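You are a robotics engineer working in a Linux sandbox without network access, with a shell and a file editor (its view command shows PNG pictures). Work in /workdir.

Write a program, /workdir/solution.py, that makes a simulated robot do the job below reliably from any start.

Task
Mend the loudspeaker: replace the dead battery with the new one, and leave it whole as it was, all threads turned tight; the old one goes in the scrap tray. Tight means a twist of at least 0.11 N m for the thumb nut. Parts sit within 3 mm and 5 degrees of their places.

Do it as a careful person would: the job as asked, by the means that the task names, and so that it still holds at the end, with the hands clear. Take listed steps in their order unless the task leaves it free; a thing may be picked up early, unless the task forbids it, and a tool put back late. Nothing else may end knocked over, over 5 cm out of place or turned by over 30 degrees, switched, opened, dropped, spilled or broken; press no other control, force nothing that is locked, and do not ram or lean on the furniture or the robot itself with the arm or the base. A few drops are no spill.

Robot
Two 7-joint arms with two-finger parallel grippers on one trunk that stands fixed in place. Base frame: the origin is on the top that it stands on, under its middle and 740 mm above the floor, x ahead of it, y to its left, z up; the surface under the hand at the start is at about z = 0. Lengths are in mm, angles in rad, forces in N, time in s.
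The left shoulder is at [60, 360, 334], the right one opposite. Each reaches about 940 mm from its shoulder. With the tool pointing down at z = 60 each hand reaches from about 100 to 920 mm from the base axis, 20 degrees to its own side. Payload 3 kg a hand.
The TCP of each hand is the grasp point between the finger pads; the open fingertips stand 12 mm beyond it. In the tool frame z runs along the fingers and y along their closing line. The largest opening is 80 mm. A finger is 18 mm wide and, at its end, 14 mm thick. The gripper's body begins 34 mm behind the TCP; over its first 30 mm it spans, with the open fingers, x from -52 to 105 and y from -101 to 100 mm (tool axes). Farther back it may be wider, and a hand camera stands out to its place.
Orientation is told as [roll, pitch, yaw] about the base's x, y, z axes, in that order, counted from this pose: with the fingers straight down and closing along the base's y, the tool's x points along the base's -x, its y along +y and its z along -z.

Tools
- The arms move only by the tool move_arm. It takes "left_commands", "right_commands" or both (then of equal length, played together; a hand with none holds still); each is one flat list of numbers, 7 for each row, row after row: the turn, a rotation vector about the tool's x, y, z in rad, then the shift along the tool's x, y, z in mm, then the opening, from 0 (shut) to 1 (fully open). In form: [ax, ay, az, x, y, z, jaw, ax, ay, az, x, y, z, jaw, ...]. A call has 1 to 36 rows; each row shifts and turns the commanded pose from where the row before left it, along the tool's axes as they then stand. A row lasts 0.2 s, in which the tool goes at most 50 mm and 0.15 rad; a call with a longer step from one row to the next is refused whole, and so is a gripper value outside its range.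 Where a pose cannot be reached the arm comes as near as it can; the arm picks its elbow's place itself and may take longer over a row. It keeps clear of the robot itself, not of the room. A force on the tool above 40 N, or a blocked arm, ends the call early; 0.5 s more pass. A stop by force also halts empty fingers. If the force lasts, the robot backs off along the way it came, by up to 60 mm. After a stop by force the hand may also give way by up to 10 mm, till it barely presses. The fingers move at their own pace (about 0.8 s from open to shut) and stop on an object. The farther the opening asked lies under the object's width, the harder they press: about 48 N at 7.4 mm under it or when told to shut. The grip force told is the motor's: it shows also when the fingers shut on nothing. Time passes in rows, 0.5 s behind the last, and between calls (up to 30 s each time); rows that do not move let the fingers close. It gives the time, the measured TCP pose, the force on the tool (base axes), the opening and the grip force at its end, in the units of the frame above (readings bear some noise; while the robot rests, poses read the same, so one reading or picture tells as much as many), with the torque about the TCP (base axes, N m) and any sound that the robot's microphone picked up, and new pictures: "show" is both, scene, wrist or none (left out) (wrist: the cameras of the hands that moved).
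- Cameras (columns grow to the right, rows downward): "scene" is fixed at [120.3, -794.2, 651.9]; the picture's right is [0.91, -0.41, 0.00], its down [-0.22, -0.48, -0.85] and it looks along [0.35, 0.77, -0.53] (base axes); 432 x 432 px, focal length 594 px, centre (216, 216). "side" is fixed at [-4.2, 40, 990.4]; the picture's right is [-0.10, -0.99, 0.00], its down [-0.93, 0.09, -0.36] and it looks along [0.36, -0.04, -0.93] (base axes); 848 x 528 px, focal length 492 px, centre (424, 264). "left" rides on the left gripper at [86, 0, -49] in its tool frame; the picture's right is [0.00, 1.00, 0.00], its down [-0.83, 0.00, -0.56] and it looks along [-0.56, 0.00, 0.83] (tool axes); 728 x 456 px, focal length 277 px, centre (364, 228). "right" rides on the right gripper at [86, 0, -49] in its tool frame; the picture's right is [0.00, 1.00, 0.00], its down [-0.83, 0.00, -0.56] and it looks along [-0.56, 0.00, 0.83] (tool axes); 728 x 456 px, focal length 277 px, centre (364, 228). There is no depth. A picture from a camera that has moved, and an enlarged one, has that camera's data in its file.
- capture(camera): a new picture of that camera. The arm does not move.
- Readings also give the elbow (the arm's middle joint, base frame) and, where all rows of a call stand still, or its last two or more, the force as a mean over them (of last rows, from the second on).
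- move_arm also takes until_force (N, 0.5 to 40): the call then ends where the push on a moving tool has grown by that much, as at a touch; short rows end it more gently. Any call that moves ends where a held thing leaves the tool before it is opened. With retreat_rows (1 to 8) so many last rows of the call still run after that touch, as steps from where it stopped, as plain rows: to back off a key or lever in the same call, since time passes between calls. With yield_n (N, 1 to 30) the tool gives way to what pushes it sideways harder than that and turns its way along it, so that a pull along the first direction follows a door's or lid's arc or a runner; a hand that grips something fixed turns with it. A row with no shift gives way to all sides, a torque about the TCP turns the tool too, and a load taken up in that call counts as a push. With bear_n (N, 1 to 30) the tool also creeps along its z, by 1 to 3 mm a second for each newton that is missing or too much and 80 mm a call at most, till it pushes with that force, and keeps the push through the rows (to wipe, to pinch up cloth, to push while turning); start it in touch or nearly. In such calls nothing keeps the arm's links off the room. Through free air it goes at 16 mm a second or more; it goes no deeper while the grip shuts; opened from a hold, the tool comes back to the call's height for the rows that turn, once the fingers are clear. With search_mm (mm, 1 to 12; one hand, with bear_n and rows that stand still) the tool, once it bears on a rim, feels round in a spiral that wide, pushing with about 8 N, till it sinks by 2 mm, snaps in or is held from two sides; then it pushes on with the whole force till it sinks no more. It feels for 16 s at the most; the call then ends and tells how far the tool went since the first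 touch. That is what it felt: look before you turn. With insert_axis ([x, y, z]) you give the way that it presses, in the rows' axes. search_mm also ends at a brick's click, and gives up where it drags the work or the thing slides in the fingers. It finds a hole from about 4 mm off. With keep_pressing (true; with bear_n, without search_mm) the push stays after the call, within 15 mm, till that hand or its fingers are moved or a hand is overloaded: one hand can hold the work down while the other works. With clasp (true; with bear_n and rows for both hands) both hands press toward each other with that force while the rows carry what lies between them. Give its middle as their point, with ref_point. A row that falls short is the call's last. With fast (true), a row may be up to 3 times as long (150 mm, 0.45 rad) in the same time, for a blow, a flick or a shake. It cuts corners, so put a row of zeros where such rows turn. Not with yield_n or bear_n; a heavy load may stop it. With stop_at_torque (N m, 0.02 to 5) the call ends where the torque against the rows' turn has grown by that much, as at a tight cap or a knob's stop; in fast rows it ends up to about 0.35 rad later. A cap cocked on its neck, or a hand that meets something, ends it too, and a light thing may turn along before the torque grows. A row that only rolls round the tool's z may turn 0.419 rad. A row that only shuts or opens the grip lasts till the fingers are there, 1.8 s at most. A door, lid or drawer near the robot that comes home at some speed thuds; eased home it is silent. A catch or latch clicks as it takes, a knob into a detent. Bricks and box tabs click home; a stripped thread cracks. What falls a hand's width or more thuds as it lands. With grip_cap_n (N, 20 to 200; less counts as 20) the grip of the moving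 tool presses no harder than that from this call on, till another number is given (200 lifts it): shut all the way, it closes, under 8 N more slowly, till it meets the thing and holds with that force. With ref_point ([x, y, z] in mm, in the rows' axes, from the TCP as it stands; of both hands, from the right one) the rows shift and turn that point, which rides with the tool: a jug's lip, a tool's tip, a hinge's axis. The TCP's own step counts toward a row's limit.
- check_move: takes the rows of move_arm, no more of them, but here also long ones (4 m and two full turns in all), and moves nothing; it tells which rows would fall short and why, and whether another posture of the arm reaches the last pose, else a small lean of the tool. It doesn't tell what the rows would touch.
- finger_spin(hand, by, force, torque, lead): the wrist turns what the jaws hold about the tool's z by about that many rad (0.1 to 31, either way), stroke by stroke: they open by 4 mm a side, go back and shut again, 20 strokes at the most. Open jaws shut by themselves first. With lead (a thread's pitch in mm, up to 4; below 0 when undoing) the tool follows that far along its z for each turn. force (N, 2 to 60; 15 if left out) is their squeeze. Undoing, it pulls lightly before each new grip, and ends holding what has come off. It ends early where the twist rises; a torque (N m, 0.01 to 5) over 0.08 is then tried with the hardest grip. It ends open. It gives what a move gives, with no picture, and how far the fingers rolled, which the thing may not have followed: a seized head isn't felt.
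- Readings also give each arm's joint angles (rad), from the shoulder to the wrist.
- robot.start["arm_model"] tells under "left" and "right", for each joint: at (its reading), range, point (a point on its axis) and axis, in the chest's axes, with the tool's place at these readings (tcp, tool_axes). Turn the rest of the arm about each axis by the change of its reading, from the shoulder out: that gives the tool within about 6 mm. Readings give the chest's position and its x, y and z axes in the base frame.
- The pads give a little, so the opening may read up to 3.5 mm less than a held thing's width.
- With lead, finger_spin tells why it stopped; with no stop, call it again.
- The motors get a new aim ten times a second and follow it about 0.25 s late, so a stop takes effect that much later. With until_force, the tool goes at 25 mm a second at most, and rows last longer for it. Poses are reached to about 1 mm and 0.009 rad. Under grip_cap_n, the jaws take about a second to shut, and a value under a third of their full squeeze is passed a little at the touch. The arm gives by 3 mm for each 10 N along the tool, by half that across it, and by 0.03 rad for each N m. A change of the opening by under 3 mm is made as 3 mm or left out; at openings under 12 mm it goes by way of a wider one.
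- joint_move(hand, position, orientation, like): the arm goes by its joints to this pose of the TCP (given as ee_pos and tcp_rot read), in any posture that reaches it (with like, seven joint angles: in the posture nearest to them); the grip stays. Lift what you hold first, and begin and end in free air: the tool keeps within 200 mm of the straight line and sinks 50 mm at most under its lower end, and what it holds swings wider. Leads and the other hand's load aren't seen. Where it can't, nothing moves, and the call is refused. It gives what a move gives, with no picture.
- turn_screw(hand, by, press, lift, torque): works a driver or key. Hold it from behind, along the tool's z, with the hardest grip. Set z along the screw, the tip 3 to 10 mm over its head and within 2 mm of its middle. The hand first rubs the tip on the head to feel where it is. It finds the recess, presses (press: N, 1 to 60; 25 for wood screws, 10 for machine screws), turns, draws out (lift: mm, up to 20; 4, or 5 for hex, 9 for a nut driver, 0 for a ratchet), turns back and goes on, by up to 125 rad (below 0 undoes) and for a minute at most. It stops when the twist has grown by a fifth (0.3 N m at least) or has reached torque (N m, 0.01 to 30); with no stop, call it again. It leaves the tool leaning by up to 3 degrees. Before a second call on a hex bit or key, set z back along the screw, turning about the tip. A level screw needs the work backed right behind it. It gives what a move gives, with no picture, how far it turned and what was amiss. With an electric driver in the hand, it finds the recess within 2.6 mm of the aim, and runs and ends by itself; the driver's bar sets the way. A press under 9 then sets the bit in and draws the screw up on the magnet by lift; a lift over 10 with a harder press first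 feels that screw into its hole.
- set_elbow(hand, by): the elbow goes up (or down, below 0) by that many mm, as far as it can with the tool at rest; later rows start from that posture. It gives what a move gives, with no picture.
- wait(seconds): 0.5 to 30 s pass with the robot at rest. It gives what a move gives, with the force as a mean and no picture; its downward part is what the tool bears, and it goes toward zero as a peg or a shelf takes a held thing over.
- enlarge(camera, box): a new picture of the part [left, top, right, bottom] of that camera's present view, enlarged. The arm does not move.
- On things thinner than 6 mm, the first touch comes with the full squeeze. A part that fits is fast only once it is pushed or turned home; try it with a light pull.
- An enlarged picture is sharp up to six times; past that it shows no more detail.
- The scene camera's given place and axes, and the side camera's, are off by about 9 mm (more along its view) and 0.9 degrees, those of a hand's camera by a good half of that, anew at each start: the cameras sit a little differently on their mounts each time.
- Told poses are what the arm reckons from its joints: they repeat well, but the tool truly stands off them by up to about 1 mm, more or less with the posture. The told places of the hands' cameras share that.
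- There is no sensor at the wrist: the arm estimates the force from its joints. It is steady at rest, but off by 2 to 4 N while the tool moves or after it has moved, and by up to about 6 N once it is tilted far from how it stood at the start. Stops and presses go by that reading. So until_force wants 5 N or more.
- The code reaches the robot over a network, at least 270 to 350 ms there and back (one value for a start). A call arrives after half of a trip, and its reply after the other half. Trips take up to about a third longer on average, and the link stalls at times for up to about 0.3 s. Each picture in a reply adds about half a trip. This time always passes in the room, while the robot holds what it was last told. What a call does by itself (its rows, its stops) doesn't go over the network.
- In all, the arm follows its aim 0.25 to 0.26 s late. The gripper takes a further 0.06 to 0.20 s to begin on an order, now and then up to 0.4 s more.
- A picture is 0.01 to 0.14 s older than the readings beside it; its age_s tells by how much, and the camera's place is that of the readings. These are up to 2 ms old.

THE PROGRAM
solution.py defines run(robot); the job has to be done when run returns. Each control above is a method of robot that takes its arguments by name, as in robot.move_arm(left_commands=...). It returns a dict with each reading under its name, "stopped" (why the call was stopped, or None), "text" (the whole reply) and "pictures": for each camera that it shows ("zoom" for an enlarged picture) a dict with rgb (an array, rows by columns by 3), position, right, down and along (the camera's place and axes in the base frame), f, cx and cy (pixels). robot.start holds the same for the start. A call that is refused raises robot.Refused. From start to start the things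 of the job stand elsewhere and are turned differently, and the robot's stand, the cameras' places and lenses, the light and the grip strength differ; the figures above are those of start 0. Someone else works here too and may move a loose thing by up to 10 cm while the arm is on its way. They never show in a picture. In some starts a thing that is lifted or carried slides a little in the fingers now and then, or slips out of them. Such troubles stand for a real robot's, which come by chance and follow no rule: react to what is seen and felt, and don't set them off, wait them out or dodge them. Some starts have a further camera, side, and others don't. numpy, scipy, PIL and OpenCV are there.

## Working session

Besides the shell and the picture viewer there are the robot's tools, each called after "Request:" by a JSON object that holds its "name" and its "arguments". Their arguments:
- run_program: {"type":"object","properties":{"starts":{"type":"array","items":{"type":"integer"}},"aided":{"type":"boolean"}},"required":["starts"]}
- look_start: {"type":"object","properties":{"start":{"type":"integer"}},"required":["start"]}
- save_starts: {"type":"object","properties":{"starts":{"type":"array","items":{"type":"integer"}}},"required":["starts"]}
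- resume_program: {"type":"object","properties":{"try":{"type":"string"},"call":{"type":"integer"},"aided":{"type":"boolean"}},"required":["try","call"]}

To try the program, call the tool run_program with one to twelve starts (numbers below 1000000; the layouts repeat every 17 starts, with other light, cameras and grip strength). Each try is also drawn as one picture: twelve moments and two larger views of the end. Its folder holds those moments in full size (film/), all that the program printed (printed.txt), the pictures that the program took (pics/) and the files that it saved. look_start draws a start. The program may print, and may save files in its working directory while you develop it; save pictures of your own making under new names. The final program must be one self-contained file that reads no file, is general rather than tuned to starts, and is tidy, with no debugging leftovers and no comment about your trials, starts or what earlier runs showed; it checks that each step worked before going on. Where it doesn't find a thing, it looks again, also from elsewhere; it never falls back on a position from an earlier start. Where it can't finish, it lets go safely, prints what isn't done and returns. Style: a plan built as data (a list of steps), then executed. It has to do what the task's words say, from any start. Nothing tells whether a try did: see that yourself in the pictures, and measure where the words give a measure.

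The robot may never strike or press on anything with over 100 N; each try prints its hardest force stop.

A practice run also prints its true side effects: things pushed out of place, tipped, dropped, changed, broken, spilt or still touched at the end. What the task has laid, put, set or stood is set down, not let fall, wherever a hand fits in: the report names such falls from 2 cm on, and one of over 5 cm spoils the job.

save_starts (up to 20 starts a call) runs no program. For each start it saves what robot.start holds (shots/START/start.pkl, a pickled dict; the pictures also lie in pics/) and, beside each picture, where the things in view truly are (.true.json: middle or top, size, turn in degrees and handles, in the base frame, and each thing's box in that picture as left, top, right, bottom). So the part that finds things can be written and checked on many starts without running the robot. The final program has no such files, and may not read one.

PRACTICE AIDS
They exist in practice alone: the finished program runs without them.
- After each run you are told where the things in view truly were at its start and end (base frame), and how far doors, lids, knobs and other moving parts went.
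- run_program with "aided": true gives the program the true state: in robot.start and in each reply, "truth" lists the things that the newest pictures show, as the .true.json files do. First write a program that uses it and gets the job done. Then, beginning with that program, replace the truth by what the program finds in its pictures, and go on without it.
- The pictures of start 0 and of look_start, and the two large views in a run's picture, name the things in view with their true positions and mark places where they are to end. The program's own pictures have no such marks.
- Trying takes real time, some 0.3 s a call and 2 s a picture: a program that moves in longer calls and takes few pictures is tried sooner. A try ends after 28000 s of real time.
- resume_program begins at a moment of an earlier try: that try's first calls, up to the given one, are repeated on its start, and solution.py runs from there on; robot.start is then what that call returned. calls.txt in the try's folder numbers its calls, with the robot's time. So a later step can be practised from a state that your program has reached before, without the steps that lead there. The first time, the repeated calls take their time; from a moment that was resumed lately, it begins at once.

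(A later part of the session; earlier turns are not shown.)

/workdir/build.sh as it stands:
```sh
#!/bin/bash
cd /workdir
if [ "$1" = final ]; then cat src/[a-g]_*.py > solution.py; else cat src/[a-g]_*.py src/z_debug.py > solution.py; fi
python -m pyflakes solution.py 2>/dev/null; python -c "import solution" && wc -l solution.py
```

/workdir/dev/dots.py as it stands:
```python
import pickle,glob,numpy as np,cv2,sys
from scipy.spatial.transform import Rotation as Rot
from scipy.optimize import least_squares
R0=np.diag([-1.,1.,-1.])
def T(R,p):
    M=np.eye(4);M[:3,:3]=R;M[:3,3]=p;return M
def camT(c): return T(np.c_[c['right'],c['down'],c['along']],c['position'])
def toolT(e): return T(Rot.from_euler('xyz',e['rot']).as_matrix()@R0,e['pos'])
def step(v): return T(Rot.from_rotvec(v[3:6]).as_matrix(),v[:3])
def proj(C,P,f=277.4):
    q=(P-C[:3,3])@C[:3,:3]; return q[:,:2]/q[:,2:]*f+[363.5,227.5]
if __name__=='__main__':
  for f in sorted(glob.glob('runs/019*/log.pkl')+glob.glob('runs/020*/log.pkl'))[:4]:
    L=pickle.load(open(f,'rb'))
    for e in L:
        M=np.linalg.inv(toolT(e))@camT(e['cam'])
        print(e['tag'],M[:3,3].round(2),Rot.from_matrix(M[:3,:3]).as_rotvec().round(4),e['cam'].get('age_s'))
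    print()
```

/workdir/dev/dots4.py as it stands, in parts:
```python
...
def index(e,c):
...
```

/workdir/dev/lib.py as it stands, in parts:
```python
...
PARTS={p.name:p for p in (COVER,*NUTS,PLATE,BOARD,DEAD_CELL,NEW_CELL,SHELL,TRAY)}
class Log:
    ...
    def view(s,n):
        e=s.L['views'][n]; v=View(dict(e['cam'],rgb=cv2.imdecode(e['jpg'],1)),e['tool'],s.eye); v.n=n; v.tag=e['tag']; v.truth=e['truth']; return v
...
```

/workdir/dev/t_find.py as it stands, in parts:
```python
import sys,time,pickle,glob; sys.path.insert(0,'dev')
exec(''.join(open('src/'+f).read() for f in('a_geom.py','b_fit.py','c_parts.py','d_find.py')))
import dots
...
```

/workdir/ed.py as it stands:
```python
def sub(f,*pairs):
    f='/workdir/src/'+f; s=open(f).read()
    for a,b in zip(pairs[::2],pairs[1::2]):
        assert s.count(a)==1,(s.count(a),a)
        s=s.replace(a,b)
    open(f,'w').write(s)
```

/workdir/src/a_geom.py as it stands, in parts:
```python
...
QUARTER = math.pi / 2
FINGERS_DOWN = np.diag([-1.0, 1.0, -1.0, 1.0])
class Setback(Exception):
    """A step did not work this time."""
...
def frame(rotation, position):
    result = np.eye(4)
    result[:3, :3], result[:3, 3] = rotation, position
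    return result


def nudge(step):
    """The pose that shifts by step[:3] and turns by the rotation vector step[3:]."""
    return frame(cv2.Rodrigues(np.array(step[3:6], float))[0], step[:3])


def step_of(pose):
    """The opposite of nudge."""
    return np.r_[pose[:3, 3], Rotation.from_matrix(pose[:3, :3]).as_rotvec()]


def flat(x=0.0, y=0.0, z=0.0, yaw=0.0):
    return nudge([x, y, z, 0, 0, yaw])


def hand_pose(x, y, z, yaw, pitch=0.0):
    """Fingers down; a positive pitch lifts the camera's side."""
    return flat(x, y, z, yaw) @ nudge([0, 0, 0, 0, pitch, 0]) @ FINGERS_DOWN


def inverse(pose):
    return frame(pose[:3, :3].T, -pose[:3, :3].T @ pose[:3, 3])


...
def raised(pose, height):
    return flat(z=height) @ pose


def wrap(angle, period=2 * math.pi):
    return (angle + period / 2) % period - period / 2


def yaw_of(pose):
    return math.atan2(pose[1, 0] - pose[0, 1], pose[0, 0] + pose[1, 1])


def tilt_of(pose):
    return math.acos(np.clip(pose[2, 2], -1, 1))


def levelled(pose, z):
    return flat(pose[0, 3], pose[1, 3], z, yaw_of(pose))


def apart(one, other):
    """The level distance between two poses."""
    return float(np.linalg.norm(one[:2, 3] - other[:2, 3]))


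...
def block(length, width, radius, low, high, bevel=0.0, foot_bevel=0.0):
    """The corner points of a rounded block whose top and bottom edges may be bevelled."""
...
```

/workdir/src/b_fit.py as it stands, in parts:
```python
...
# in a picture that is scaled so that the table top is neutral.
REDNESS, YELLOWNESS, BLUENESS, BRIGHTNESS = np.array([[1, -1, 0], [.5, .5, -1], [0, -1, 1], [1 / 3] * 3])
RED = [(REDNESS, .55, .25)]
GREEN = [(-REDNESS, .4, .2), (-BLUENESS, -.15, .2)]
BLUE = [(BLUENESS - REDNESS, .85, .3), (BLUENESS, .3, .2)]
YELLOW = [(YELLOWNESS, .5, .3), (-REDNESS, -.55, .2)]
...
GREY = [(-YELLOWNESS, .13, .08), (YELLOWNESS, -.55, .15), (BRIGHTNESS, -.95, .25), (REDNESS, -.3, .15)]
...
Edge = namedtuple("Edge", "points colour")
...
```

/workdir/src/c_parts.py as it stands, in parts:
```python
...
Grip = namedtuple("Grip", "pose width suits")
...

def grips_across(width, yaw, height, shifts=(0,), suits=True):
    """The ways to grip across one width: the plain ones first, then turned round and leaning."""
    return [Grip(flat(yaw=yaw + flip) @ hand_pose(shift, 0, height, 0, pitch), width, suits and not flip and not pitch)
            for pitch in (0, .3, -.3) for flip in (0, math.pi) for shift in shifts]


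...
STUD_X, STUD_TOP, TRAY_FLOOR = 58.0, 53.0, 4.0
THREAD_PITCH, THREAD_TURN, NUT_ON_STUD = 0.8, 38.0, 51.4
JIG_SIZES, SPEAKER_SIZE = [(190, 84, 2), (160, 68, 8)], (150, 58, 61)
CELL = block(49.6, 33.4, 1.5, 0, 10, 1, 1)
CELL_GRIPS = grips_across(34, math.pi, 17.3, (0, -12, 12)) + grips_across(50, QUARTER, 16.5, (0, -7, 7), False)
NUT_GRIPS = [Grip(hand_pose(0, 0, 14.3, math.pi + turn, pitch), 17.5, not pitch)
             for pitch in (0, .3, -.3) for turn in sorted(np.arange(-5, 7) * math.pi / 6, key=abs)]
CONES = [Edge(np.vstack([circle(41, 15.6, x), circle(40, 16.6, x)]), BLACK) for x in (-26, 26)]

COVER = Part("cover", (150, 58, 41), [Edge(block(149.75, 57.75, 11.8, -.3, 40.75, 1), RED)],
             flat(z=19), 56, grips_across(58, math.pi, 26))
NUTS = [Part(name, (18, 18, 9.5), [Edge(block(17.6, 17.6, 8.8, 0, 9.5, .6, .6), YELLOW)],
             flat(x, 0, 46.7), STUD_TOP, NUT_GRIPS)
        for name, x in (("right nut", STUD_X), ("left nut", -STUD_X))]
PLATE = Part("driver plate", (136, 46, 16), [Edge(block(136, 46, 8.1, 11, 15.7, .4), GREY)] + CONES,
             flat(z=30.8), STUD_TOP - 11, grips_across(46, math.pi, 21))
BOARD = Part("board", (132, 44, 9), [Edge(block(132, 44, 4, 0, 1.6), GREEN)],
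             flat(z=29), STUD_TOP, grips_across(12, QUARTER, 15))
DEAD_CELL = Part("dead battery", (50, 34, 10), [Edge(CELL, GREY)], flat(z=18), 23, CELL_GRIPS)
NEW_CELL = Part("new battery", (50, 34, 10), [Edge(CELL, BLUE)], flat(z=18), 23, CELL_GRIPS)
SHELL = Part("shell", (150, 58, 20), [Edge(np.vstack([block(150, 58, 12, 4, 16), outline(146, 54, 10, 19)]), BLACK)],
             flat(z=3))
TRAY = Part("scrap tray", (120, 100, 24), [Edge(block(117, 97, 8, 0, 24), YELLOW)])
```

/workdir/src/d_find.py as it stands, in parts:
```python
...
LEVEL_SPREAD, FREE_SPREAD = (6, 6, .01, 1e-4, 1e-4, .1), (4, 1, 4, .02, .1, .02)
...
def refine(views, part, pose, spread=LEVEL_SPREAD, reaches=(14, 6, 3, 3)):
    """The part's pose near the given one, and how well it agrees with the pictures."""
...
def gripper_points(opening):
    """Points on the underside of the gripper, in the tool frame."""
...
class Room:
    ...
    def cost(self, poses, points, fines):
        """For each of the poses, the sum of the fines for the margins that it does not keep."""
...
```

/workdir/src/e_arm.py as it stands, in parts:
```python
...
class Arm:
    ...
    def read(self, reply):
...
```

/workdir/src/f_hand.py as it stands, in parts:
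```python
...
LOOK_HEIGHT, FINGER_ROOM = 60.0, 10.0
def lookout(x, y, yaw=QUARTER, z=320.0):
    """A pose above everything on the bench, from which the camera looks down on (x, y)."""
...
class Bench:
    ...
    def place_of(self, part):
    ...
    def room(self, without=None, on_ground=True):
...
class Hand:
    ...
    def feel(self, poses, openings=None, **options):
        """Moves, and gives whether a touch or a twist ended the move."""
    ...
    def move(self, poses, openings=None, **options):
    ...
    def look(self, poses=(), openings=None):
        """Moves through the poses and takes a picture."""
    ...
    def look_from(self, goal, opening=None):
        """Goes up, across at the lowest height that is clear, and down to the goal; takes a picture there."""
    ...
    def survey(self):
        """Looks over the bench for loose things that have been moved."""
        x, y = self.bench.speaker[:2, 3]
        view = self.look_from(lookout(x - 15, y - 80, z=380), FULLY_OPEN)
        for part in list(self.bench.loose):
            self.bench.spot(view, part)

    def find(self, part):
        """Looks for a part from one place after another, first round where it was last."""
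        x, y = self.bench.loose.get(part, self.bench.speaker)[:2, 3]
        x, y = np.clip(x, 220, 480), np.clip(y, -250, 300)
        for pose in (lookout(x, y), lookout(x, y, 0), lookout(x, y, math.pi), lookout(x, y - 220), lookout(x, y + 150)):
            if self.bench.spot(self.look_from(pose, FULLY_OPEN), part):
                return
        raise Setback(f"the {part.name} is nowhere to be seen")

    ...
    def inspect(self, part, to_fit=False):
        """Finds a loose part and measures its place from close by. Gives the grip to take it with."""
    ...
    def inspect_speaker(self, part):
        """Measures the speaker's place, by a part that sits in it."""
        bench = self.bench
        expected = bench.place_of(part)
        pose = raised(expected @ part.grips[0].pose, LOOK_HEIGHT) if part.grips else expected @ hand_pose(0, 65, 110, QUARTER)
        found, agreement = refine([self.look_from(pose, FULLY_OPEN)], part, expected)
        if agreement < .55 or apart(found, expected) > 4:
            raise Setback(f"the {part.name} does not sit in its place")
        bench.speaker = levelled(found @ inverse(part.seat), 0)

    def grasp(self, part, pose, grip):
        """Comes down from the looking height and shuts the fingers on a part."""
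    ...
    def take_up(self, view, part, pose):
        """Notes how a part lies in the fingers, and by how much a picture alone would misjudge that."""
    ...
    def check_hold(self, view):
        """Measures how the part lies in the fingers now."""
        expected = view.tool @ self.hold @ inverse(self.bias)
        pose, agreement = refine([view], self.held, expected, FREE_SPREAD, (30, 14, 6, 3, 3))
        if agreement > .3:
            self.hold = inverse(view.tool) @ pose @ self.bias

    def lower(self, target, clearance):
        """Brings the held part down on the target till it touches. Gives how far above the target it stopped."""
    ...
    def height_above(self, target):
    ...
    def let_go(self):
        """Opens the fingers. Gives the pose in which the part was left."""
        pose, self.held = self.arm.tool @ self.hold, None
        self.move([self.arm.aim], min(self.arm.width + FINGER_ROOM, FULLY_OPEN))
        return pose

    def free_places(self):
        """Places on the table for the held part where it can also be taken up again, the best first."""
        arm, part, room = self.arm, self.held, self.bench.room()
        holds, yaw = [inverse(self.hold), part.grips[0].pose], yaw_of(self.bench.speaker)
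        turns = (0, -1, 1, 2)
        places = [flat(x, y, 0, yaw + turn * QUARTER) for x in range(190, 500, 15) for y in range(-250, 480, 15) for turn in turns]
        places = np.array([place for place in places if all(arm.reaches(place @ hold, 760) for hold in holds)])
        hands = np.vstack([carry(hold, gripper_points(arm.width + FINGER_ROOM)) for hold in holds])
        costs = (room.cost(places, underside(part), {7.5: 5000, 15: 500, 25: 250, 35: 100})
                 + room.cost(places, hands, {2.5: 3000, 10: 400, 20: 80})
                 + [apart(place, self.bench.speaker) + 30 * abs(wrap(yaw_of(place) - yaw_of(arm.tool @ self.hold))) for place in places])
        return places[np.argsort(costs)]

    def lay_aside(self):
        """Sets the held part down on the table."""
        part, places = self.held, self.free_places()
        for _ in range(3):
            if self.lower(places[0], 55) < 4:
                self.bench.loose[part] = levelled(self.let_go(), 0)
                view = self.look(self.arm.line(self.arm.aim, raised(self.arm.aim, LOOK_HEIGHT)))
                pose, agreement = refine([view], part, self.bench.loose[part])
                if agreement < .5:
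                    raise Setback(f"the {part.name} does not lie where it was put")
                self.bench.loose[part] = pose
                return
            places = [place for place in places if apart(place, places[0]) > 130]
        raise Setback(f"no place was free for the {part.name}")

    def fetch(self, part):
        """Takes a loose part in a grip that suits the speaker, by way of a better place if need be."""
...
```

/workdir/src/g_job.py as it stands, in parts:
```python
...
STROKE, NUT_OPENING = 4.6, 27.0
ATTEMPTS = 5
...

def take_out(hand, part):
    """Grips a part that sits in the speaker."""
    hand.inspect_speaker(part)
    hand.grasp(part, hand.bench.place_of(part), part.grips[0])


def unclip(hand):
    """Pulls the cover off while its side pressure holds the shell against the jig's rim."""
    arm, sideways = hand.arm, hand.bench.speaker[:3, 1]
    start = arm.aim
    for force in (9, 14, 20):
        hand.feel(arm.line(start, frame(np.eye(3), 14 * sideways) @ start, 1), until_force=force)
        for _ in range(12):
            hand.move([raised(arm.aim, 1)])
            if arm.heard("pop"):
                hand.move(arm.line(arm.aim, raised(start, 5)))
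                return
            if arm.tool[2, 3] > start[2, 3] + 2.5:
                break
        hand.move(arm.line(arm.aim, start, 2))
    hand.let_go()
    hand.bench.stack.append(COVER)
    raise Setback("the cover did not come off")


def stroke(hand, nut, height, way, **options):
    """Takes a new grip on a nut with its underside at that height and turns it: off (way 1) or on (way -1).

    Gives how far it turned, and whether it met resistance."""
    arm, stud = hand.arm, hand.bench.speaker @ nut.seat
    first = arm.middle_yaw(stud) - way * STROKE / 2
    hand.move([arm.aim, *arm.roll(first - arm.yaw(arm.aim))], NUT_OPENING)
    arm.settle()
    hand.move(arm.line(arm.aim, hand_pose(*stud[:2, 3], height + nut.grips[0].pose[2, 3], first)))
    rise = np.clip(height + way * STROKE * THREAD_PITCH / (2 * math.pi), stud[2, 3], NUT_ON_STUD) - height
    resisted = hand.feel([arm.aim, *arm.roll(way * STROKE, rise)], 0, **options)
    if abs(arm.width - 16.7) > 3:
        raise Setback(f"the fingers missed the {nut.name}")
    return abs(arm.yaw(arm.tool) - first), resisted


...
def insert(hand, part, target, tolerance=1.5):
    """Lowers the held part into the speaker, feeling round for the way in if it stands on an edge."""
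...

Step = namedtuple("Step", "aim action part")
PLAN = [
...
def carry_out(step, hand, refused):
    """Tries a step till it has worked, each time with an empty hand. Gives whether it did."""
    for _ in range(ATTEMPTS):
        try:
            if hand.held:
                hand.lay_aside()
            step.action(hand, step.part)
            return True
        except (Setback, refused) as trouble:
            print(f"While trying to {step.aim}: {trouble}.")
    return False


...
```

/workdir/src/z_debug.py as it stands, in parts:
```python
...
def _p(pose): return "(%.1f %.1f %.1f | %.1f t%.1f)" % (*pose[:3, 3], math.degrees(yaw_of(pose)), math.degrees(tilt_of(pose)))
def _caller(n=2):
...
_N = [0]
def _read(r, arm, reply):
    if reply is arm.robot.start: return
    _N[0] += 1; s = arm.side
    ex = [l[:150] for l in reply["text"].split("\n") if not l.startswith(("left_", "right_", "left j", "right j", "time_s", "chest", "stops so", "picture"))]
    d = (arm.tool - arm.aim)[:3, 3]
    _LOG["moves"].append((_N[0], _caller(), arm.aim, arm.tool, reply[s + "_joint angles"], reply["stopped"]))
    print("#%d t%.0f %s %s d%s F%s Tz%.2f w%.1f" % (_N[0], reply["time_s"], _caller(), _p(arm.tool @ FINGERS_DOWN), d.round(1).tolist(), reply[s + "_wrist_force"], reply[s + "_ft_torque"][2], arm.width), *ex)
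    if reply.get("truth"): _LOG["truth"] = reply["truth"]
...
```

```bash
cd /workdir && cat > /tmp/e1.py <<'E'
import sys; sys.path.insert(0,'/workdir')
from ed import sub
sub('b_fit.py',
'''REDNESS, YELLOWNESS, BLUENESS, BRIGHTNESS = np.array([[1, -1, 0], [.5, .5, -1], [0, -1, 1], [1 / 3] * 3])
RED = [(REDNESS, .55, .25)]
GREEN = [(-REDNESS, .4, .2), (-BLUENESS, -.15, .2)]
''','''REDNESS, GREENNESS, BLUENESS = np.array([[1, -1, 0], [-.5, 1, -.5], [0, -1, 1]])
YELLOWNESS, BRIGHTNESS = np.array([[.5, .5, -1], [1 / 3] * 3])
RED = [(REDNESS, .27, .15), (BLUENESS, -.25, .15)]
GREEN = [(-REDNESS, .17, .1), (GREENNESS, .1, .08)]
''')
sub('c_parts.py',
'''def grips_across(width, yaw, height, shifts=(0,), suits=True):
    """The ways to grip across one width: the plain ones first, then turned round and leaning."""
    return [Grip(flat(yaw=yaw + flip) @ hand_pose(shift, 0, height, 0, pitch), width, suits and not flip and not pitch)
            for pitch in (0, .3, -.3) for flip in (0, math.pi) for shift in shifts]
''','''def grips_across(width, yaw, height, shifts=(0,), pitches=(0, .3), suits=True):
    """The ways to grip across one width: the plain ones first, then turned round and leaning."""
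    return [Grip(flat(yaw=yaw + flip) @ hand_pose(shift, 0, height, 0, pitch), width, suits and not flip and not pitch)
            for pitch in pitches for flip in (0, math.pi) for shift in shifts]
''',
'''CELL_GRIPS = grips_across(34, math.pi, 17.3, (0, -12, 12)) + grips_across(50, QUARTER, 16.5, (0, -7, 7), False)
NUT_GRIPS = [Grip(hand_pose(0, 0, 14.3, math.pi + turn, pitch), 17.5, not pitch)
             for pitch in (0, .3, -.3) for turn in sorted(np.arange(-5, 7) * math.pi / 6, key=abs)]
''','''CELL_GRIPS = (grips_across(34, math.pi, 17.3, (0, -12, 12), (0, .3, -.3, .6))
              + grips_across(50, QUARTER, 17.3, (0, -7, 7), (0, .3, -.3, .6), suits=False))
NUT_GRIPS = [Grip(hand_pose(0, 0, height, math.pi + turn, pitch), 17.5, not pitch)
             for pitch, height in ((0, 14.3), (.3, 16)) for turn in sorted(np.arange(-5, 7) * math.pi / 6, key=abs)]
''',
'[Edge(CELL, GREY)]','[Edge(block(50, 34, 1.5, 8.7, 10, 1), GREY)]')
E
python /tmp/e1.py; cat > dev/t1.py <<'E'
exec(open('dev/lib.py').read())
L=Log('022')
for f in L.fits:
    if f['part'] in('cover','board','dead battery'):
        v=L.view(f['view']); P=PARTS[f['part']]
        T=[o for o in v.truth if o['name'].split()[-1]==f['part'].split()[-1] and 'centre' in o and np.linalg.norm(np.array(o['centre'][:2])-f['pose'][:2,3])<25]
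        p,a=refine([v],P,f['prior']); q,b=refine([v],P,f['prior'],FREE_SPREAD,(30,14,6,3,3))
        print(f['view'],f['part'],'%.2f'%f['agreement'],'->',p[:3,3].round(1),'%.1f a%.2f'%(np.degrees(yaw_of(p)),a),'free',q[:3,3].round(1),'t%.1f a%.2f'%(np.degrees(tilt_of(q)),b),T and (T[0]['centre'],T[0]['yaw']))
E
python dev/t1.py; time python dev/t_find.py | tail -30
```

```text
8 cover 0.86 -> [317.9  30.   19. ] -90.0 a1.00 free [318.  30.  19.] t0.1 a1.00 ([318.0, 30.0, 40.0], -90.0)
9 cover 0.47 -> [318.1  30.3  19. ] -89.9 a0.87 free [318.1  30.3  18.9] t0.2 a0.88 ([318.0, 30.0, 40.0], -90.0)
9 cover 0.47 -> [318.1  30.3  19. ] -89.9 a0.88 free [318.1  30.3  18.9] t0.2 a0.88 ([318.0, 30.0, 40.0], -90.0)
11 cover 0.85 -> [318.2  30.3  19. ] -89.8 a1.00 free [318.2  30.3  18.7] t0.1 a1.00 ([318.0, 30.0, 40.0], -90.0)
12 cover 0.35 -> [318.2  30.3  19. ] -89.8 a0.84 free [318.2  30.3  18.8] t0.2 a0.87 ([318.0, 30.0, 40.0], -90.0)
12 cover 0.41 -> [318.2  30.3  19. ] -89.8 a0.84 free [318.2  30.3  18.8] t0.2 a0.87 ([318.0, 30.0, 40.0], -90.0)
14 cover 0.85 -> [317.7  30.6  19. ] -90.2 a1.00 free [317.8  30.6  18.7] t0.2 a1.00 ([318.0, 30.0, 40.0], -90.0)
15 cover 0.34 -> [317.7  30.4  19. ] -90.4 a0.73 free [317.7  30.4  19.1] t0.2 a0.89 ([318.0, 30.0, 40.0], -90.0)
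15 cover 0.47 -> [317.7  30.4  19. ] -90.4 a0.73 free [317.7  30.4  19.1] t0.2 a0.89 ([318.0, 30.0, 40.0], -90.0)
16 cover 0.49 -> [204.5  35.8  52.8] -90.2 a0.88 free [204.5  35.8  52.9] t0.6 a0.88 ([204.0, 36.0, 74.0], -90.0)
17 cover 0.87 -> [205.   35.6  -0. ] -90.1 a1.00 free [205.   35.7  -0.6] t0.1 a1.00 ([205.0, 35.0, 21.0], -90.0)
38 board 0.79 -> [318.4  31.1  29. ] -89.1 a0.78 free [317.8  31.1  29.6] t1.6 a0.79 ([318.0, 30.0, 34.0], -89.0)
39 board 0.33 -> [318.4  31.2  29. ] -89.2 a0.67 free [318.7  31.6  28.7] t0.2 a0.73 ([318.0, 31.0, 34.0], -89.0)
39 board 0.35 -> [318.4  31.2  29. ] -89.2 a0.66 free [318.7  31.6  28.7] t0.2 a0.73 ([318.0, 31.0, 34.0], -89.0)
40 board 0.52 -> [430.2  33.9  54. ] -88.5 a0.65 free [430.1  34.6  54.3] t0.4 a0.78 ([430.0, 34.0, 59.0], -89.0)
41 board 0.86 -> [430.1  35.1  -0. ] -88.9 a0.90 free [430.3  35.2  -0.5] t0.5 a0.90 ([430.0, 35.0, 5.0], -89.0)
43 dead battery 0.71 -> [318.2  30.5  18. ] -89.2 a0.99 free [318.2  30.8  17.6] t0.3 a0.99 ([318.0, 30.0, 23.0], -89.0)
44 dead battery 0.58 -> [318.6  30.8  18. ] -89.3 a0.58 free [318.6  31.   17.8] t0.2 a0.58 ([319.0, 30.0, 23.0], -89.0)
44 dead battery 0.57 -> [318.6  30.8  18. ] -89.3 a0.58 free [318.7  31.   17.8] t0.2 a0.58 ([319.0, 30.0, 23.0], -89.0)
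46 dead battery 0.63 -> [ 369.2 -157.2   34.3] -88.4 a0.66 free [ 368.9 -155.9   33.5] t0.1 a0.80 ([369.0, -157.0, 39.0], -88.0)
47 dead battery 0.70 -> [ 368.  -163.2    4. ] -89.3 a0.70 free [ 368.  -160.1    0.4] t2.2 a0.99 ([368.0, -163.0, 9.0], -90.0)
019_start17 cover [([-2.8, 2.3], -0.0)] 0.29 bat [([-1.2, 1.9], 0.8), ([133.3, 55.8], 62.0), ([100.3, 54.9], 62.2)] tray [([1.5, 0.6], 0.3)] false [1, 0, 0, 4, 0, 0, 0, 2] label [0.77, 0.47]Traceback (most recent call last):
  File "/workdir/dev/t_find.py", line 20, in <module>
    known=[(levelled(cov,0),JIG_SIZE),(levelled(cov,0),SPEAKER_SIZE),(b[0],NEW_CELL.size),(tr[0],TRAY.size)]
                            ^^^^^^^^
NameError: name 'JIG_SIZE' is not defined. Did you mean: 'JIG_SIZES'?

real	0m3.936s
user	0m5.023s
sys	0m0.135s
```

```bash
cd /workdir && sed -i 's/(levelled(cov,0),JIG_SIZE),/*[(levelled(cov,0),s) for s in JIG_SIZES],/' dev/t_find.py && cat dev/t_find.py | head -30; time python dev/t_find.py | cut -c1-260 | tail -30
```

```text
import sys,time,pickle,glob; sys.path.insert(0,'dev')
exec(''.join(open('src/'+f).read() for f in('a_geom.py','b_fit.py','c_parts.py','d_find.py')))
import dots
np.set_printoptions(suppress=True,linewidth=160,legacy="1.25")
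NOM=frame(Rotation.from_rotvec([-0.468,-0.468,1.5196]).as_matrix(),[86.0,0,-48.3])
ims=[]
for f in sorted(glob.glob('runs/019*/log.pkl')+glob.glob('runs/02[01]*/log.pkl')):
    L=pickle.load(open(f,'rb')); eye=Eye(L[0]['cam'],dots.toolT(L[0]))
    mk=lambda e:View(dict(e['cam'],rgb=e['rgb']),dots.toolT(e),eye)
    v=mk(L[1]); eye.learn_table(v); V=[mk(e) for e in L]
    T={o['name']:o for e in L for o in e['truth'] if 'centre' in o}
    t=time.time(); c=search(V[1],COVER,19); dt=time.time()-t
    def err(p,n): o=T[n]; return (p[:2,3]-o['centre'][:2]).round(1).tolist(),round(np.degrees(wrap(yaw_of(p)-np.radians(o['yaw']),math.pi)),1)
    print(f[5:16],'cover',[err(p,'grille cover') for p in c],round(dt,2),end=' ')
    cov=eye.calibrate(V[3:],c[0])
    b=search(V[1],NEW_CELL); tr=search(V[1],TRAY)
    print('bat',[err(p,'new battery') for p in b],'tray',[err(p,'scrap tray') for p in tr],'false',[len(search(v,P)) for v in V[:2] for P in(NUTS[0],PLATE,BOARD,DEAD_CELL)],end=' ')
    B=flat(*T['new battery']['centre'][:2],0,np.radians(T['new battery']['yaw']))
    print('label',[round(label_side(v,refine([v],NEW_CELL,B)[0]),2) for v in V[:2]])
    known=[*[(levelled(cov,0),s) for s in JIG_SIZES],(levelled(cov,0),SPEAKER_SIZE),(b[0],NEW_CELL.size),(tr[0],TRAY.size)]
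    t=time.time(); h=carve(V[:3],known)
    im=cv2.applyColorMap(np.clip(h/290*255+(h>0)*30,0,255).astype(np.uint8),cv2.COLORMAP_JET)
    for p,s in known+[(flat(*T['leaflet']['centre'][:2],0,np.radians(T['leaflet']['yaw'])),(420,193,1))]:
        cv2.polylines(im,[cv2.convexHull(np.c_[cells_of(carry(p,body_of(s)))[::-1]].astype(np.int32))],True,(255,255,255))
    ims.append(im[::-1,::-1])
print('carve',time.time()-t)
cv2.imwrite('v/a.png',np.vstack([np.hstack(ims[i:i+3]) for i in (0,3,6,9)]))
019_start17 cover [([-2.8, 2.3], -0.0)] 0.26 bat [([-1.2, 1.9], 0.8), ([133.3, 55.8], 62.0), ([100.3, 54.9], 62.2)] tray [([1.5, 0.6], 0.3)] false [1, 0, 0, 4, 0, 0, 0, 2] label [0.77, 0.47]
020_start18 cover [([-0.3, 11.3], 0.1)] 0.24 bat [([1.3, 1.6], 3.7), ([131.9, -116.6], -35.1), ([99.1, -116.6], -35.1)] tray [([1.7, -0.3], -0.1)] false [0, 0, 0, 3, 1, 0, 0, 1] label [0.72, 0.0]
020_start22 cover [([-3.8, 1.5], -0.1)] 0.25 bat [([0.4, -0.5], -0.3), ([150.8, 101.4], 22.3)] tray [([1.0, -2.0], 0.3)] false [1, 0, 0, 6, 0, 0, 0, 0] label [0.82, 0.74]
020_start25 cover [([3.8, 9.8], -0.5)] 0.24 bat [([-1.9, 5.9], 4.8), ([75.4, -248.0], -66.0)] tray [([0.3, 1.8], -1.1)] false [0, 0, 0, 2, 0, 0, 0, 0] label [0.57, -0.16]
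020_start26 cover [([1.7, -17.4], -0.2)] 0.23 bat [([1.5, 1.2], 4.8), ([-78.5, -112.7], -44.0), ([-111.6, -112.6], -44.1)] tray [([1.6, -0.8], -0.2)] false [2, 0, 0, 4, 0, 0, 0, 1] label [0.59, 0.32]
020_start27 cover [([-2.9, 2.3], 0.5)] 0.21 bat [([2.7, 3.3], 0.9), ([-122.3, -115.9], -67.2)] tray [([0.4, -0.9], 0.1)] false [0, 0, 0, 5, 0, 0, 0, 1] label [0.42, -0.12]
020_start29 cover [([8.8, 3.8], -0.0)] 0.2 bat [([-1.1, 4.3], 0.3), ([154.2, -45.3], -20.7), ([121.2, -45.4], -21.3)] tray [([1.3, 2.2], -0.1)] false [1, 0, 0, 4, 0, 0, 0, 1] label [0.75, 0.4]
020_start31 cover [([-3.0, 9.5], -0.4)] 0.19 bat [([-0.3, 3.5], 0.2), ([132.0, 6.8], 10.2), ([98.8, 6.2], 10.1)] tray [([1.4, 0.6], -1.0)] false [3, 0, 0, 3, 0, 0, 0, 0] label [0.8, 0.34]
020_start32 cover [([-4.4, 8.2], 0.4)] 0.17 bat [([-1.5, 3.9], -0.0)] tray [([-0.1, 2.0], -0.2)] false [1, 0, 0, 3, 0, 0, 0, 0] label [0.33, 0.17]
020_start33 cover [([0.8, -6.6], -0.4)] 0.15 bat [([2.7, 2.7], -0.4), ([-112.6, -75.7], -51.0), ([-145.6, -75.6], -51.3)] tray [([1.8, -1.5], -0.3)] false [0, 0, 0, 4, 0, 0, 0, 2] label [0.5, 0.38]
020_start38 cover [([-7.1, -0.2], -0.3)] 0.14 bat [([1.0, 1.9], -0.2)] tray [([1.5, 0.2], 0.4)] false [0, 0, 0, 4, 0, 0, 0, 0] label [0.21, 0.13]
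020_start40 cover [([-2.7, 4.6], 0.3)] 0.16 bat [([0.6, 3.1], -4.1), ([-101.4, -103.3], 4.9)] tray [([1.6, -0.3], 0.2)] false [1, 0, 0, 5, 0, 0, 0, 0] label [0.71, 0.54]
021_start0/ cover [([-6.1, 8.5], -0.1)] 0.17 bat [([-0.9, 2.4], 1.1)] tray [([2.0, -0.1], 0.0)] false [0, 0, 0, 1, 0, 0, 0, 2] label [0.59, 0.29]
carve 1.0603961944580078
real	0m47.669s
user	1m14.671s
sys	0m0.327s
```

```bash
cd /workdir && cat > src/e_arm.py <<'E'
# ---------------------------------------------------------------- the arms

SHOULDERS = {"left": np.array([60.0, 360.0]), "right": np.array([60.0, -360.0])}
WRIST_LENGTH, WRIST_OFFSET = 207.0, 88.0
WRIST_MIDDLE, WRIST_PLAY = .785, 2.62  # the hand's yaw, counted from the direction in which the arm reaches
PLAIN_POSTURE = [.8, 0, 0, 2.2, 0, 1.2, -.7]
FULLY_OPEN = 80.0


class Arm:
    """One arm. aim is the pose that it has been told to take, tool the one that it reads."""

    def __init__(self, robot, side):
        self.robot, self.side, self.shoulder = robot, side, SHOULDERS[side]
        self.read(robot.start)
        self.aim, self.opening = self.tool, min(self.width, FULLY_OPEN)
        self.least_stretch, self.most_stretch = 200.0, 700.0

    def read(self, reply):
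        turn = Rotation.from_euler("xyz", reply[self.side + "_tcp_rot"]).as_matrix()
        self.tool = frame(turn, reply[self.side + "_ee_pos"]) @ FINGERS_DOWN
        self.width, self.reply = reply[self.side + "_width"], reply

    def middle_yaw(self, pose):
        x, y = pose[:2, 3] - self.shoulder
        return math.atan2(y, x) + WRIST_MIDDLE

    def yaw(self, pose):
        """The hand's yaw, counted within the wrist's range."""
        middle = self.middle_yaw(pose)
        return middle + wrap(yaw_of(pose @ FINGERS_DOWN) - middle)

    def stretch(self, pose):
        """The level distance from the shoulder to the wrist."""
        return math.dist(pose[:2, 3] - WRIST_LENGTH * pose[:2, 2], self.shoulder) - WRIST_OFFSET

    def reaches(self, pose, reserve=0):
        return (self.least_stretch + reserve < self.stretch(pose) < self.most_stretch - reserve
                and abs(self.yaw(pose) - self.middle_yaw(pose)) < WRIST_PLAY)

    def coordinates(self, pose):
        """The hand's position, its yaw, and the lean that is left."""
        yaw = self.yaw(pose)
        return np.r_[pose[:3, 3], yaw, step_of(flat(yaw=-yaw) @ pose @ FINGERS_DOWN)[3:5]]

    def line(self, start, goal, pace=40.0, turn=.14):
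        """The poses from start to goal, at most pace mm and turn rad apart."""
        start, goal = self.coordinates(start), self.coordinates(goal)
        change = goal - start
        count = math.ceil(max(np.linalg.norm(change[:3]) / pace, np.linalg.norm(change[3:]) / turn, 1))
        return [flat(*at[:4]) @ nudge([0, 0, 0, at[4], at[5], 0]) @ FINGERS_DOWN
                for at in np.linspace(start, goal, count + 1)[1:]]

    def roll(self, angle, rise=0.0, turn=.41):
        """The poses that turn the hand about its own axis, counter-clockwise as seen from above."""
        shares = np.linspace(0, 1, math.ceil(abs(angle) / turn) + 1)[1:]
        return [self.aim @ nudge([0, 0, -rise * share, 0, 0, -angle * share]) for share in shares]

    def follow(self, poses, openings=None, **options):
        """Moves through the poses, one a row. Gives why it stopped, or None if it went all the way."""
        openings = np.broadcast_to(self.opening if openings is None else openings, len(poses))
        for first in range(0, len(poses), 36):
            batch = poses[first:first + 36]
            steps = [step_of(inverse(start) @ end) for start, end in zip([self.aim, *batch], batch)]
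            rows = [[*step[3:], *step[:3], opening / FULLY_OPEN] for step, opening in zip(steps, openings[first:])]
            commands = {self.side + "_commands": np.round(rows, 6).ravel().tolist()}
            shown = options.get("show", "none") if first + 36 >= len(poses) else "none"
            reply = self.robot.move_arm(**{**options, **commands, "show": shown})
            self.aim, self.opening = batch[-1], rows[-1][-1] * FULLY_OPEN
            self.read(reply)
            self.catch_up(steps[-1][:3], "bear_n" in options)
            if reply["stopped"]:
                return reply["stopped"]
        return None

    def catch_up(self, heading, crept):
        """Brings the aim into line with what the robot has made of its orders."""
        miss, text = step_of(inverse(self.aim) @ self.tool)[:3], self.reply["text"]
        if "row's line" in text and heading @ heading > .01:
            self.aim = self.aim @ flat(*heading * (miss @ heading) / (heading @ heading))
        elif self.reply["stopped"]:
            self.aim = self.tool
        elif crept:
            self.aim = self.aim @ flat(*miss)
        elif "out of reach" in text and np.linalg.norm(miss) > 3:
            stretch, self.aim = self.stretch(self.aim), self.tool
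            if stretch < self.least_stretch + 20:
                self.least_stretch += 20
            elif stretch > self.most_stretch - 20:
                self.most_stretch -= 20
            raise Setback("a pose was out of reach")

    def settle(self):
        """In free air the reading shows the aim, but for some scatter."""
        miss, scatter = step_of(inverse(self.aim) @ self.tool), np.array([.7] * 3 + [.006] * 3)
        self.aim = self.aim @ nudge(miss - np.clip(miss, -scatter, scatter) * [.7, .7, .7, 1, 1, 1])

    def raise_elbow(self):
        """Rolling the hand swings the elbow sideways; this brings it back up."""
        (x, y), elbow = self.tool[:2, 3] - self.shoulder, self.reply[self.side + "_elbow"][:2] - self.shoulder
        if abs(x * elbow[1] - y * elbow[0]) > 60 * math.hypot(x, y):
            self.read(self.robot.set_elbow(hand=self.side, by=200))
            self.settle()

    def untwist(self, goal):
        """If the upper arm has come round the wrong way, goes up and on to the goal in the plain posture."""
        if abs(self.reply[self.side + "_joint angles"][2]) > 1.2:
            self.follow(self.line(self.aim, raised(self.aim, max(goal[2, 3] - self.aim[2, 3], 0))))
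            angles = Rotation.from_matrix((goal @ FINGERS_DOWN)[:3, :3]).as_euler("xyz")
            self.read(self.robot.joint_move(hand=self.side, position=goal[:3, 3].tolist(),
                                            orientation=angles.tolist(), like=PLAIN_POSTURE))
            self.aim = self.tool

    def heard(self, sound):
        return any(line.startswith("heard") and sound in line for line in self.reply["text"].splitlines())


E
cat > /tmp/e2.py <<'E'
import sys; sys.path.insert(0,'/workdir')
from ed import sub
sub('f_hand.py',
'''        view = self.look_from(lookout(x - 15, y - 80, z=380), FULLY_OPEN)
''','''        pose = lookout(x + 20, y - 60, z=360)
        self.arm.untwist(pose)
        view = self.look_from(pose, FULLY_OPEN)
''',
'''        x, y = np.clip(x, 220, 480), np.clip(y, -250, 300)
''','''        x, y = np.clip(x, 300, 480), np.clip(y, -150, 300)
''',
'''lookout(x, y - 220), lookout(x, y + 150)):''','''lookout(x + 80, y - 150), lookout(x, y + 150)):''',
'''        """Measures the speaker's place, by a part that sits in it."""
        bench = self.bench
        expected = bench.place_of(part)
        pose = raised(expected @ part.grips[0].pose, LOOK_HEIGHT) if part.grips else expected @ hand_pose(0, 65, 110, QUARTER)
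        found, agreement = refine([self.look_from(pose, FULLY_OPEN)], part, expected)
        if agreement < .55 or apart(found, expected) > 4:
            raise Setback(f"the {part.name} does not sit in its place")
        bench.speaker = levelled(found @ inverse(part.seat), 0)
''','''        """Measures the pose of a part that sits in the speaker, and by the long ones the speaker's own."""
        bench = self.bench
        expected = bench.place_of(part)
        pose = raised(expected @ part.grips[0].pose, LOOK_HEIGHT) if part.grips else expected @ hand_pose(0, 0, 112, math.pi)
        found, agreement = refine([self.look_from(pose, FULLY_OPEN)], part, expected)
        if agreement < .55 or apart(found, expected) > 4:
            raise Setback(f"the {part.name} does not sit in its place")
        if part.size[0] > 2 * STUD_X:
            bench.speaker = levelled(found @ inverse(part.seat), 0)
        return found
''',
'''        if agreement > .3:
            self.hold''','''        if agreement > max(refine([view], self.held, expected, [1e-4] * 6, (3,))[1] + .15, .4):
            self.hold''',
'''        """Opens the fingers. Gives the pose in which the part was left."""
        pose, self.held = self.arm.tool @ self.hold, None
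        self.move([self.arm.aim], min(self.arm.width + FINGER_ROOM, FULLY_OPEN))
        return pose
''','''        """Takes the push off the part and opens the fingers. Gives the pose in which it was left."""
        arm = self.arm
        pose, self.held = arm.tool @ self.hold, None
        relaxed = raised(arm.aim, max(arm.tool[2, 3] - arm.aim[2, 3], 0))
        self.move([relaxed, relaxed], [arm.opening, min(arm.width + FINGER_ROOM, FULLY_OPEN)])
        return pose
''',
'''        places = np.array([place for place in places if all(arm.reaches(place @ hold, 760) for hold in holds)])
''','''        places = np.array([place for place in places if all(arm.reaches(place @ hold, 30) for hold in holds)])
''',
'''    def lay_aside(self):''','''    def place_in_tray(self):
        """The best place in the scrap tray for the held part; it may lean if the arm needs that."""
        arm, grip, tray = self.arm, inverse(self.hold), self.bench.loose[TRAY]
        options = [(tray @ flat(x, y, TRAY_FLOOR + 25 * math.sin(abs(lean)), turn) @ nudge([0, 0, 0, 0, lean, 0]),
                    math.hypot(x, y) + 200 * abs(lean))
                   for x in (0, -18, 18) for y in (0, -9, 9) for lean in (0, -.3, .3, -.6, .6)
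                   for turn in np.arange(12) * math.pi / 6]
        hands = [place @ grip for place, _ in options]
        costs = (self.bench.room(TRAY).cost(hands, gripper_points(arm.width + FINGER_ROOM), {0: 1000, 10: 100, 25: 20})
                 + [fine + 5000 * (not arm.reaches(hand, 10) or hand[2, 0] < -.01) + 5 * abs(arm.yaw(hand) - QUARTER)
                    for hand, (_, fine) in zip(hands, options)])
        return options[np.argmin(costs)][0]

    def lay_aside(self):''')
s=open('/workdir/src/g_job.py').read()
a=s.index('def take_out'); b=s.index('Step = namedtuple')
s=s[:a]+'''def take_out(hand, part):
    """Grips a part that sits in the speaker."""
    hand.grasp(part, hand.inspect_speaker(part), part.grips[0])


def unclip(hand):
    """Pulls the cover off while its side pressure holds the shell against the jig's rim."""
    arm, sideways = hand.arm, hand.bench.speaker[:3, 1]
    start = arm.aim
    for lean in (8, 11, 14):
        leaning = flat(*lean * sideways) @ start
        hand.move(arm.line(arm.aim, leaning, 2))
        for lift in range(2, 12):
            hand.move([raised(leaning, lift)])
            if arm.heard("pop"):
                hand.move(arm.line(arm.aim, raised(start, lift)))
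                return
            if arm.tool[2, 3] > start[2, 3] + 4:
                break
        hand.move(arm.line(arm.aim, start, 3))
    hand.let_go()
    hand.bench.stack.append(COVER)
    raise Setback("the cover did not come off")


def nut_grip(hand, nut, height, way):
    """The hand's pose at the start of a stroke that turns a nut off (way 1) or on (way -1)."""
    stud = hand.bench.speaker @ nut.seat
    return hand_pose(*stud[:2, 3], height + nut.grips[0].pose[2, 3], hand.arm.middle_yaw(stud) - way * STROKE / 2)


def straddle(hand, nut, height, way):
    """Brings the open fingers down round a nut on its stud."""
    grip = nut_grip(hand, nut, height, way)
    hand.look_from(raised(grip, 30), NUT_OPENING)
    hand.move(hand.arm.line(hand.arm.aim, grip, 5), until_force=12)


def stroke(hand, nut, height, way, pace=.41, **options):
    """Takes a new grip on a nut with its underside at that height and turns it.

    Gives how far it turned, and whether it met resistance."""
    arm, grip = hand.arm, nut_grip(hand, nut, height, way)
    hand.move([arm.aim, *arm.roll(arm.yaw(grip) - arm.yaw(arm.aim)), grip], NUT_OPENING)
    arm.settle()
    rise = np.clip(height + way * STROKE * THREAD_LEAD, nut.seat[2, 3], NUT_ON_STUD) - height
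    resisted = hand.feel([grip, *arm.roll(way * STROKE, rise, pace)][:36], 0, **options)
    if abs(arm.width - 16.7) > 3:
        hand.move([arm.aim], NUT_OPENING)
        raise Setback(f"the fingers missed the {nut.name}")
    return abs(arm.yaw(arm.tool) - arm.yaw(grip)), resisted


def plate_height(view, bench, nut):
    plate = refine([view], PLATE, bench.place_of(PLATE), (2, 2, 3, .02, .04, .02))[0]
    return (plate @ flat(nut.seat[0, 3], 0, PLATE.size[2]))[2, 3]


def unscrew(hand, nut):
    """Turns a nut till it lifts off without the speaker."""
    arm, bench = hand.arm, hand.bench
    hand.inspect_speaker(PLATE)
    stud, turned = bench.place_of(nut), 0.0
    straddle(hand, nut, stud[2, 3], 1)
    while turned < 2 * THREAD_TURN:
        turned += stroke(hand, nut, min(stud[2, 3] + turned * THREAD_LEAD, NUT_ON_STUD), 1)[0]
        if turned > THREAD_TURN + 2:
            before, after = hand.look(), hand.look([raised(arm.aim, 3.5)])
            if plate_height(after, bench, nut) - plate_height(before, bench, nut) < 1.5:
                resting = refine([before], nut, levelled(stud, NUT_ON_STUD))[0]
                return hand.take_up(after, nut, after.tool @ inverse(before.tool) @ resting)
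            hand.move([raised(arm.aim, -3.5)])
    raise Setback(f"the {nut.name} did not come off")


def remove(hand, part):
    """Takes a part off the speaker and lays it on the table."""
    if part not in hand.bench.stack:
        hand.inspect(part)
        return
    hand.survey()
    if part in NUTS:
        unscrew(hand, part)
    else:
        take_out(hand, part)
    if part is COVER:
        unclip(hand)
    hand.lay_aside()


def scrap(hand, part):
    """Lays a part in the scrap tray."""
    arm, bench = hand.arm, hand.bench
    hand.find(TRAY)
    if part in bench.stack:
        take_out(hand, part)
    else:
        hand.fetch(part)
    target = hand.place_in_tray()
    view = hand.look_from(raised(target, 70) @ inverse(hand.hold))
    tray, agreement = refine([view], TRAY, bench.loose[TRAY], reaches=(30, 14, 8))
    if agreement < .4 or apart(tray, bench.loose[TRAY]) > 8:
        raise Setback("the scrap tray has been moved")
    if hand.lower(target, 30) > 4:
        raise Setback(f"the {part.name} did not reach the tray's floor")
    bench.loose[part] = levelled(hand.let_go(), TRAY_FLOOR)
    view = hand.look(arm.line(arm.aim, raised(arm.aim, 90)))
    (tray, tray_agreement), (left, agreement) = refine([view], TRAY, tray, reaches=(30, 14, 8)), refine([view], part, bench.loose[part])
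    if min(agreement, tray_agreement) < .4 or apart(left, tray) > 35:
        raise Setback(f"the {part.name} does not lie in the tray")
    del bench.loose[part]


def bring(hand, part):
    """Measures the speaker's place by its topmost long part, then fetches the part that comes next."""
    hand.inspect_speaker([below for below in hand.bench.stack if below in (SHELL, BOARD, PLATE)][-1])
    hand.fetch(part)


def insert(hand, part, target, tolerance=1.5):
    """Lowers the held part into the speaker, feeling round for the way in if it stands on an edge."""
    gap = hand.lower(target, max(part.entry - target[2, 3], 0) + 10)
    if gap > tolerance:
        hand.feel([hand.arm.aim] * 2, bear_n=8, search_mm=4)
        hand.feel(hand.arm.line(hand.arm.aim, raised(hand.arm.aim, -hand.height_above(target) - 4), 2), until_force=8)
        if hand.height_above(target) > tolerance:
            raise Setback(f"the {part.name} did not go into its place")


def fit(hand, part):
    """Lays a part in its place in the speaker."""
    if part not in hand.bench.stack:
        bring(hand, part)
        insert(hand, part, hand.bench.speaker @ part.seat)
        hand.let_go()
        hand.bench.stack.append(part)
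    hand.inspect_speaker(part)


def screw_on(hand, nut):
    """Sets a nut on its stud, runs it down and turns it tight."""
    arm, bench, seat = hand.arm, hand.bench, nut.seat[2, 3]
    if nut in bench.stack:
        unscrew(hand, nut)
        hand.lay_aside()
    bring(hand, nut)
    grip = nut_grip(hand, nut, NUT_ON_STUD, -1)
    insert(hand, nut, flat(*grip[:2, 3], NUT_ON_STUD, yaw_of(grip @ hand.hold)), 1.2)
    hand.let_go()
    bench.stack.append(nut)
    turned = 0.0
    for _ in range(14):
        angle, resisted = stroke(hand, nut, max(NUT_ON_STUD - turned * THREAD_LEAD, seat), -1, stop_at_torque=.2)
        turned += angle
        if resisted and turned > THREAD_TURN - 4:
            angle, resisted = stroke(hand, nut, seat, -1, pace=.06, stop_at_torque=.25)
            if resisted and angle < 1:
                hand.move([arm.aim, *arm.line(arm.aim, raised(arm.aim, 30), 15)], NUT_OPENING)
                return
    hand.move([arm.aim], NUT_OPENING)
    raise Setback(f"the {nut.name} does not get tight")


def clip_on(hand, cover):
    """Sets the cover on the shell and pushes it home."""
    arm, bench = hand.arm, hand.bench
    if cover not in bench.stack:
        bring(hand, cover)
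        target = bench.speaker @ cover.seat
        insert(hand, cover, target, 5)
        hand.feel(arm.line(arm.aim, raised(arm.aim, -12), 1), until_force=25)
        hand.let_go()
        bench.stack.append(cover)
    hand.inspect_speaker(cover)


def stand_back(hand, _):
    hand.survey()


'''+s[b:]
open('/workdir/src/g_job.py','w').write(s)
sub('c_parts.py','THREAD_PITCH, THREAD_TURN, NUT_ON_STUD = 0.8, 38.0, 51.4','THREAD_LEAD, THREAD_TURN, NUT_ON_STUD = .8 / math.tau, 38.0, 51.4  # mm for each rad; rad; mm')
sub('g_job.py','''    for _ in range(ATTEMPTS):
        try:
            if hand.held:
                hand.lay_aside()
''','''    for _ in range(ATTEMPTS):
        try:
            if hand.held:
                hand.lay_aside()
            hand.arm.raise_elbow()
''')
sub('z_debug.py','''F%s Tz%.2f w%.1f" % (_N[0], reply["time_s"], _caller(), _p(arm.tool @ FINGERS_DOWN), d.round(1).tolist(), reply[s + "_wrist_force"], reply[s + "_ft_torque"][2], arm.width), *ex)''',
'''F%s Tz%.2f w%.1f q%.1f" % (_N[0], reply["time_s"], _caller(), _p(arm.tool @ FINGERS_DOWN), d.round(1).tolist(), reply[s + "_wrist_force"], reply[s + "_ft_torque"][2], arm.width, reply[s + "_joint angles"][2]), *ex)''',
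'''    ex = [l[:150] for l''','''    ex = [l.replace("the force on the tool changed by as much as was asked; the commanded pose now lies on the row's line, as far along as the tool got", "TOUCH").replace("the torque grew by the amount asked; the commanded pose is now the measured one", "TWIST").replace(" (right hand)", "")[:250] for l''')
E
python /tmp/e2.py && ./build.sh
```

```text
1150 solution.py
```

```bash
cd /workdir && cat > /tmp/e2.py <<'E'
import sys; sys.path.insert(0,'/workdir')
from ed import sub
sub('f_hand.py','hand[2, 0] < -.01','hand[2, 0] < -.35')
sub('e_arm.py','''    def roll(self, angle, rise=0.0, turn=.41):
        """The poses that turn the hand about its own axis, counter-clockwise as seen from above."""
        shares = np.linspace(0, 1, math.ceil(abs(angle) / turn) + 1)[1:]
        return [self.aim @ nudge([0, 0, -rise * share, 0, 0, -angle * share]) for share in shares]
''','''    @staticmethod
    def roll(start, angle, rise=0.0, turn=.41):
        """The poses from start on that turn the hand about its own axis, counter-clockwise as seen from above."""
        shares = np.linspace(0, 1, math.ceil(abs(angle) / turn) + 1)
        return [start @ nudge([0, 0, -rise * share, 0, 0, -angle * share]) for share in shares]
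''')
sub('g_job.py','[arm.aim, *arm.roll(arm.yaw(grip) - arm.yaw(arm.aim)), grip]','[*arm.roll(arm.aim, arm.yaw(grip) - arm.yaw(arm.aim)), grip]',
'[grip, *arm.roll(way * STROKE, rise, pace)][:36]','arm.roll(grip, way * STROKE, rise, pace)[:36]')
E
python /tmp/e2.py && ./build.sh
```

```text
1151 solution.py
```

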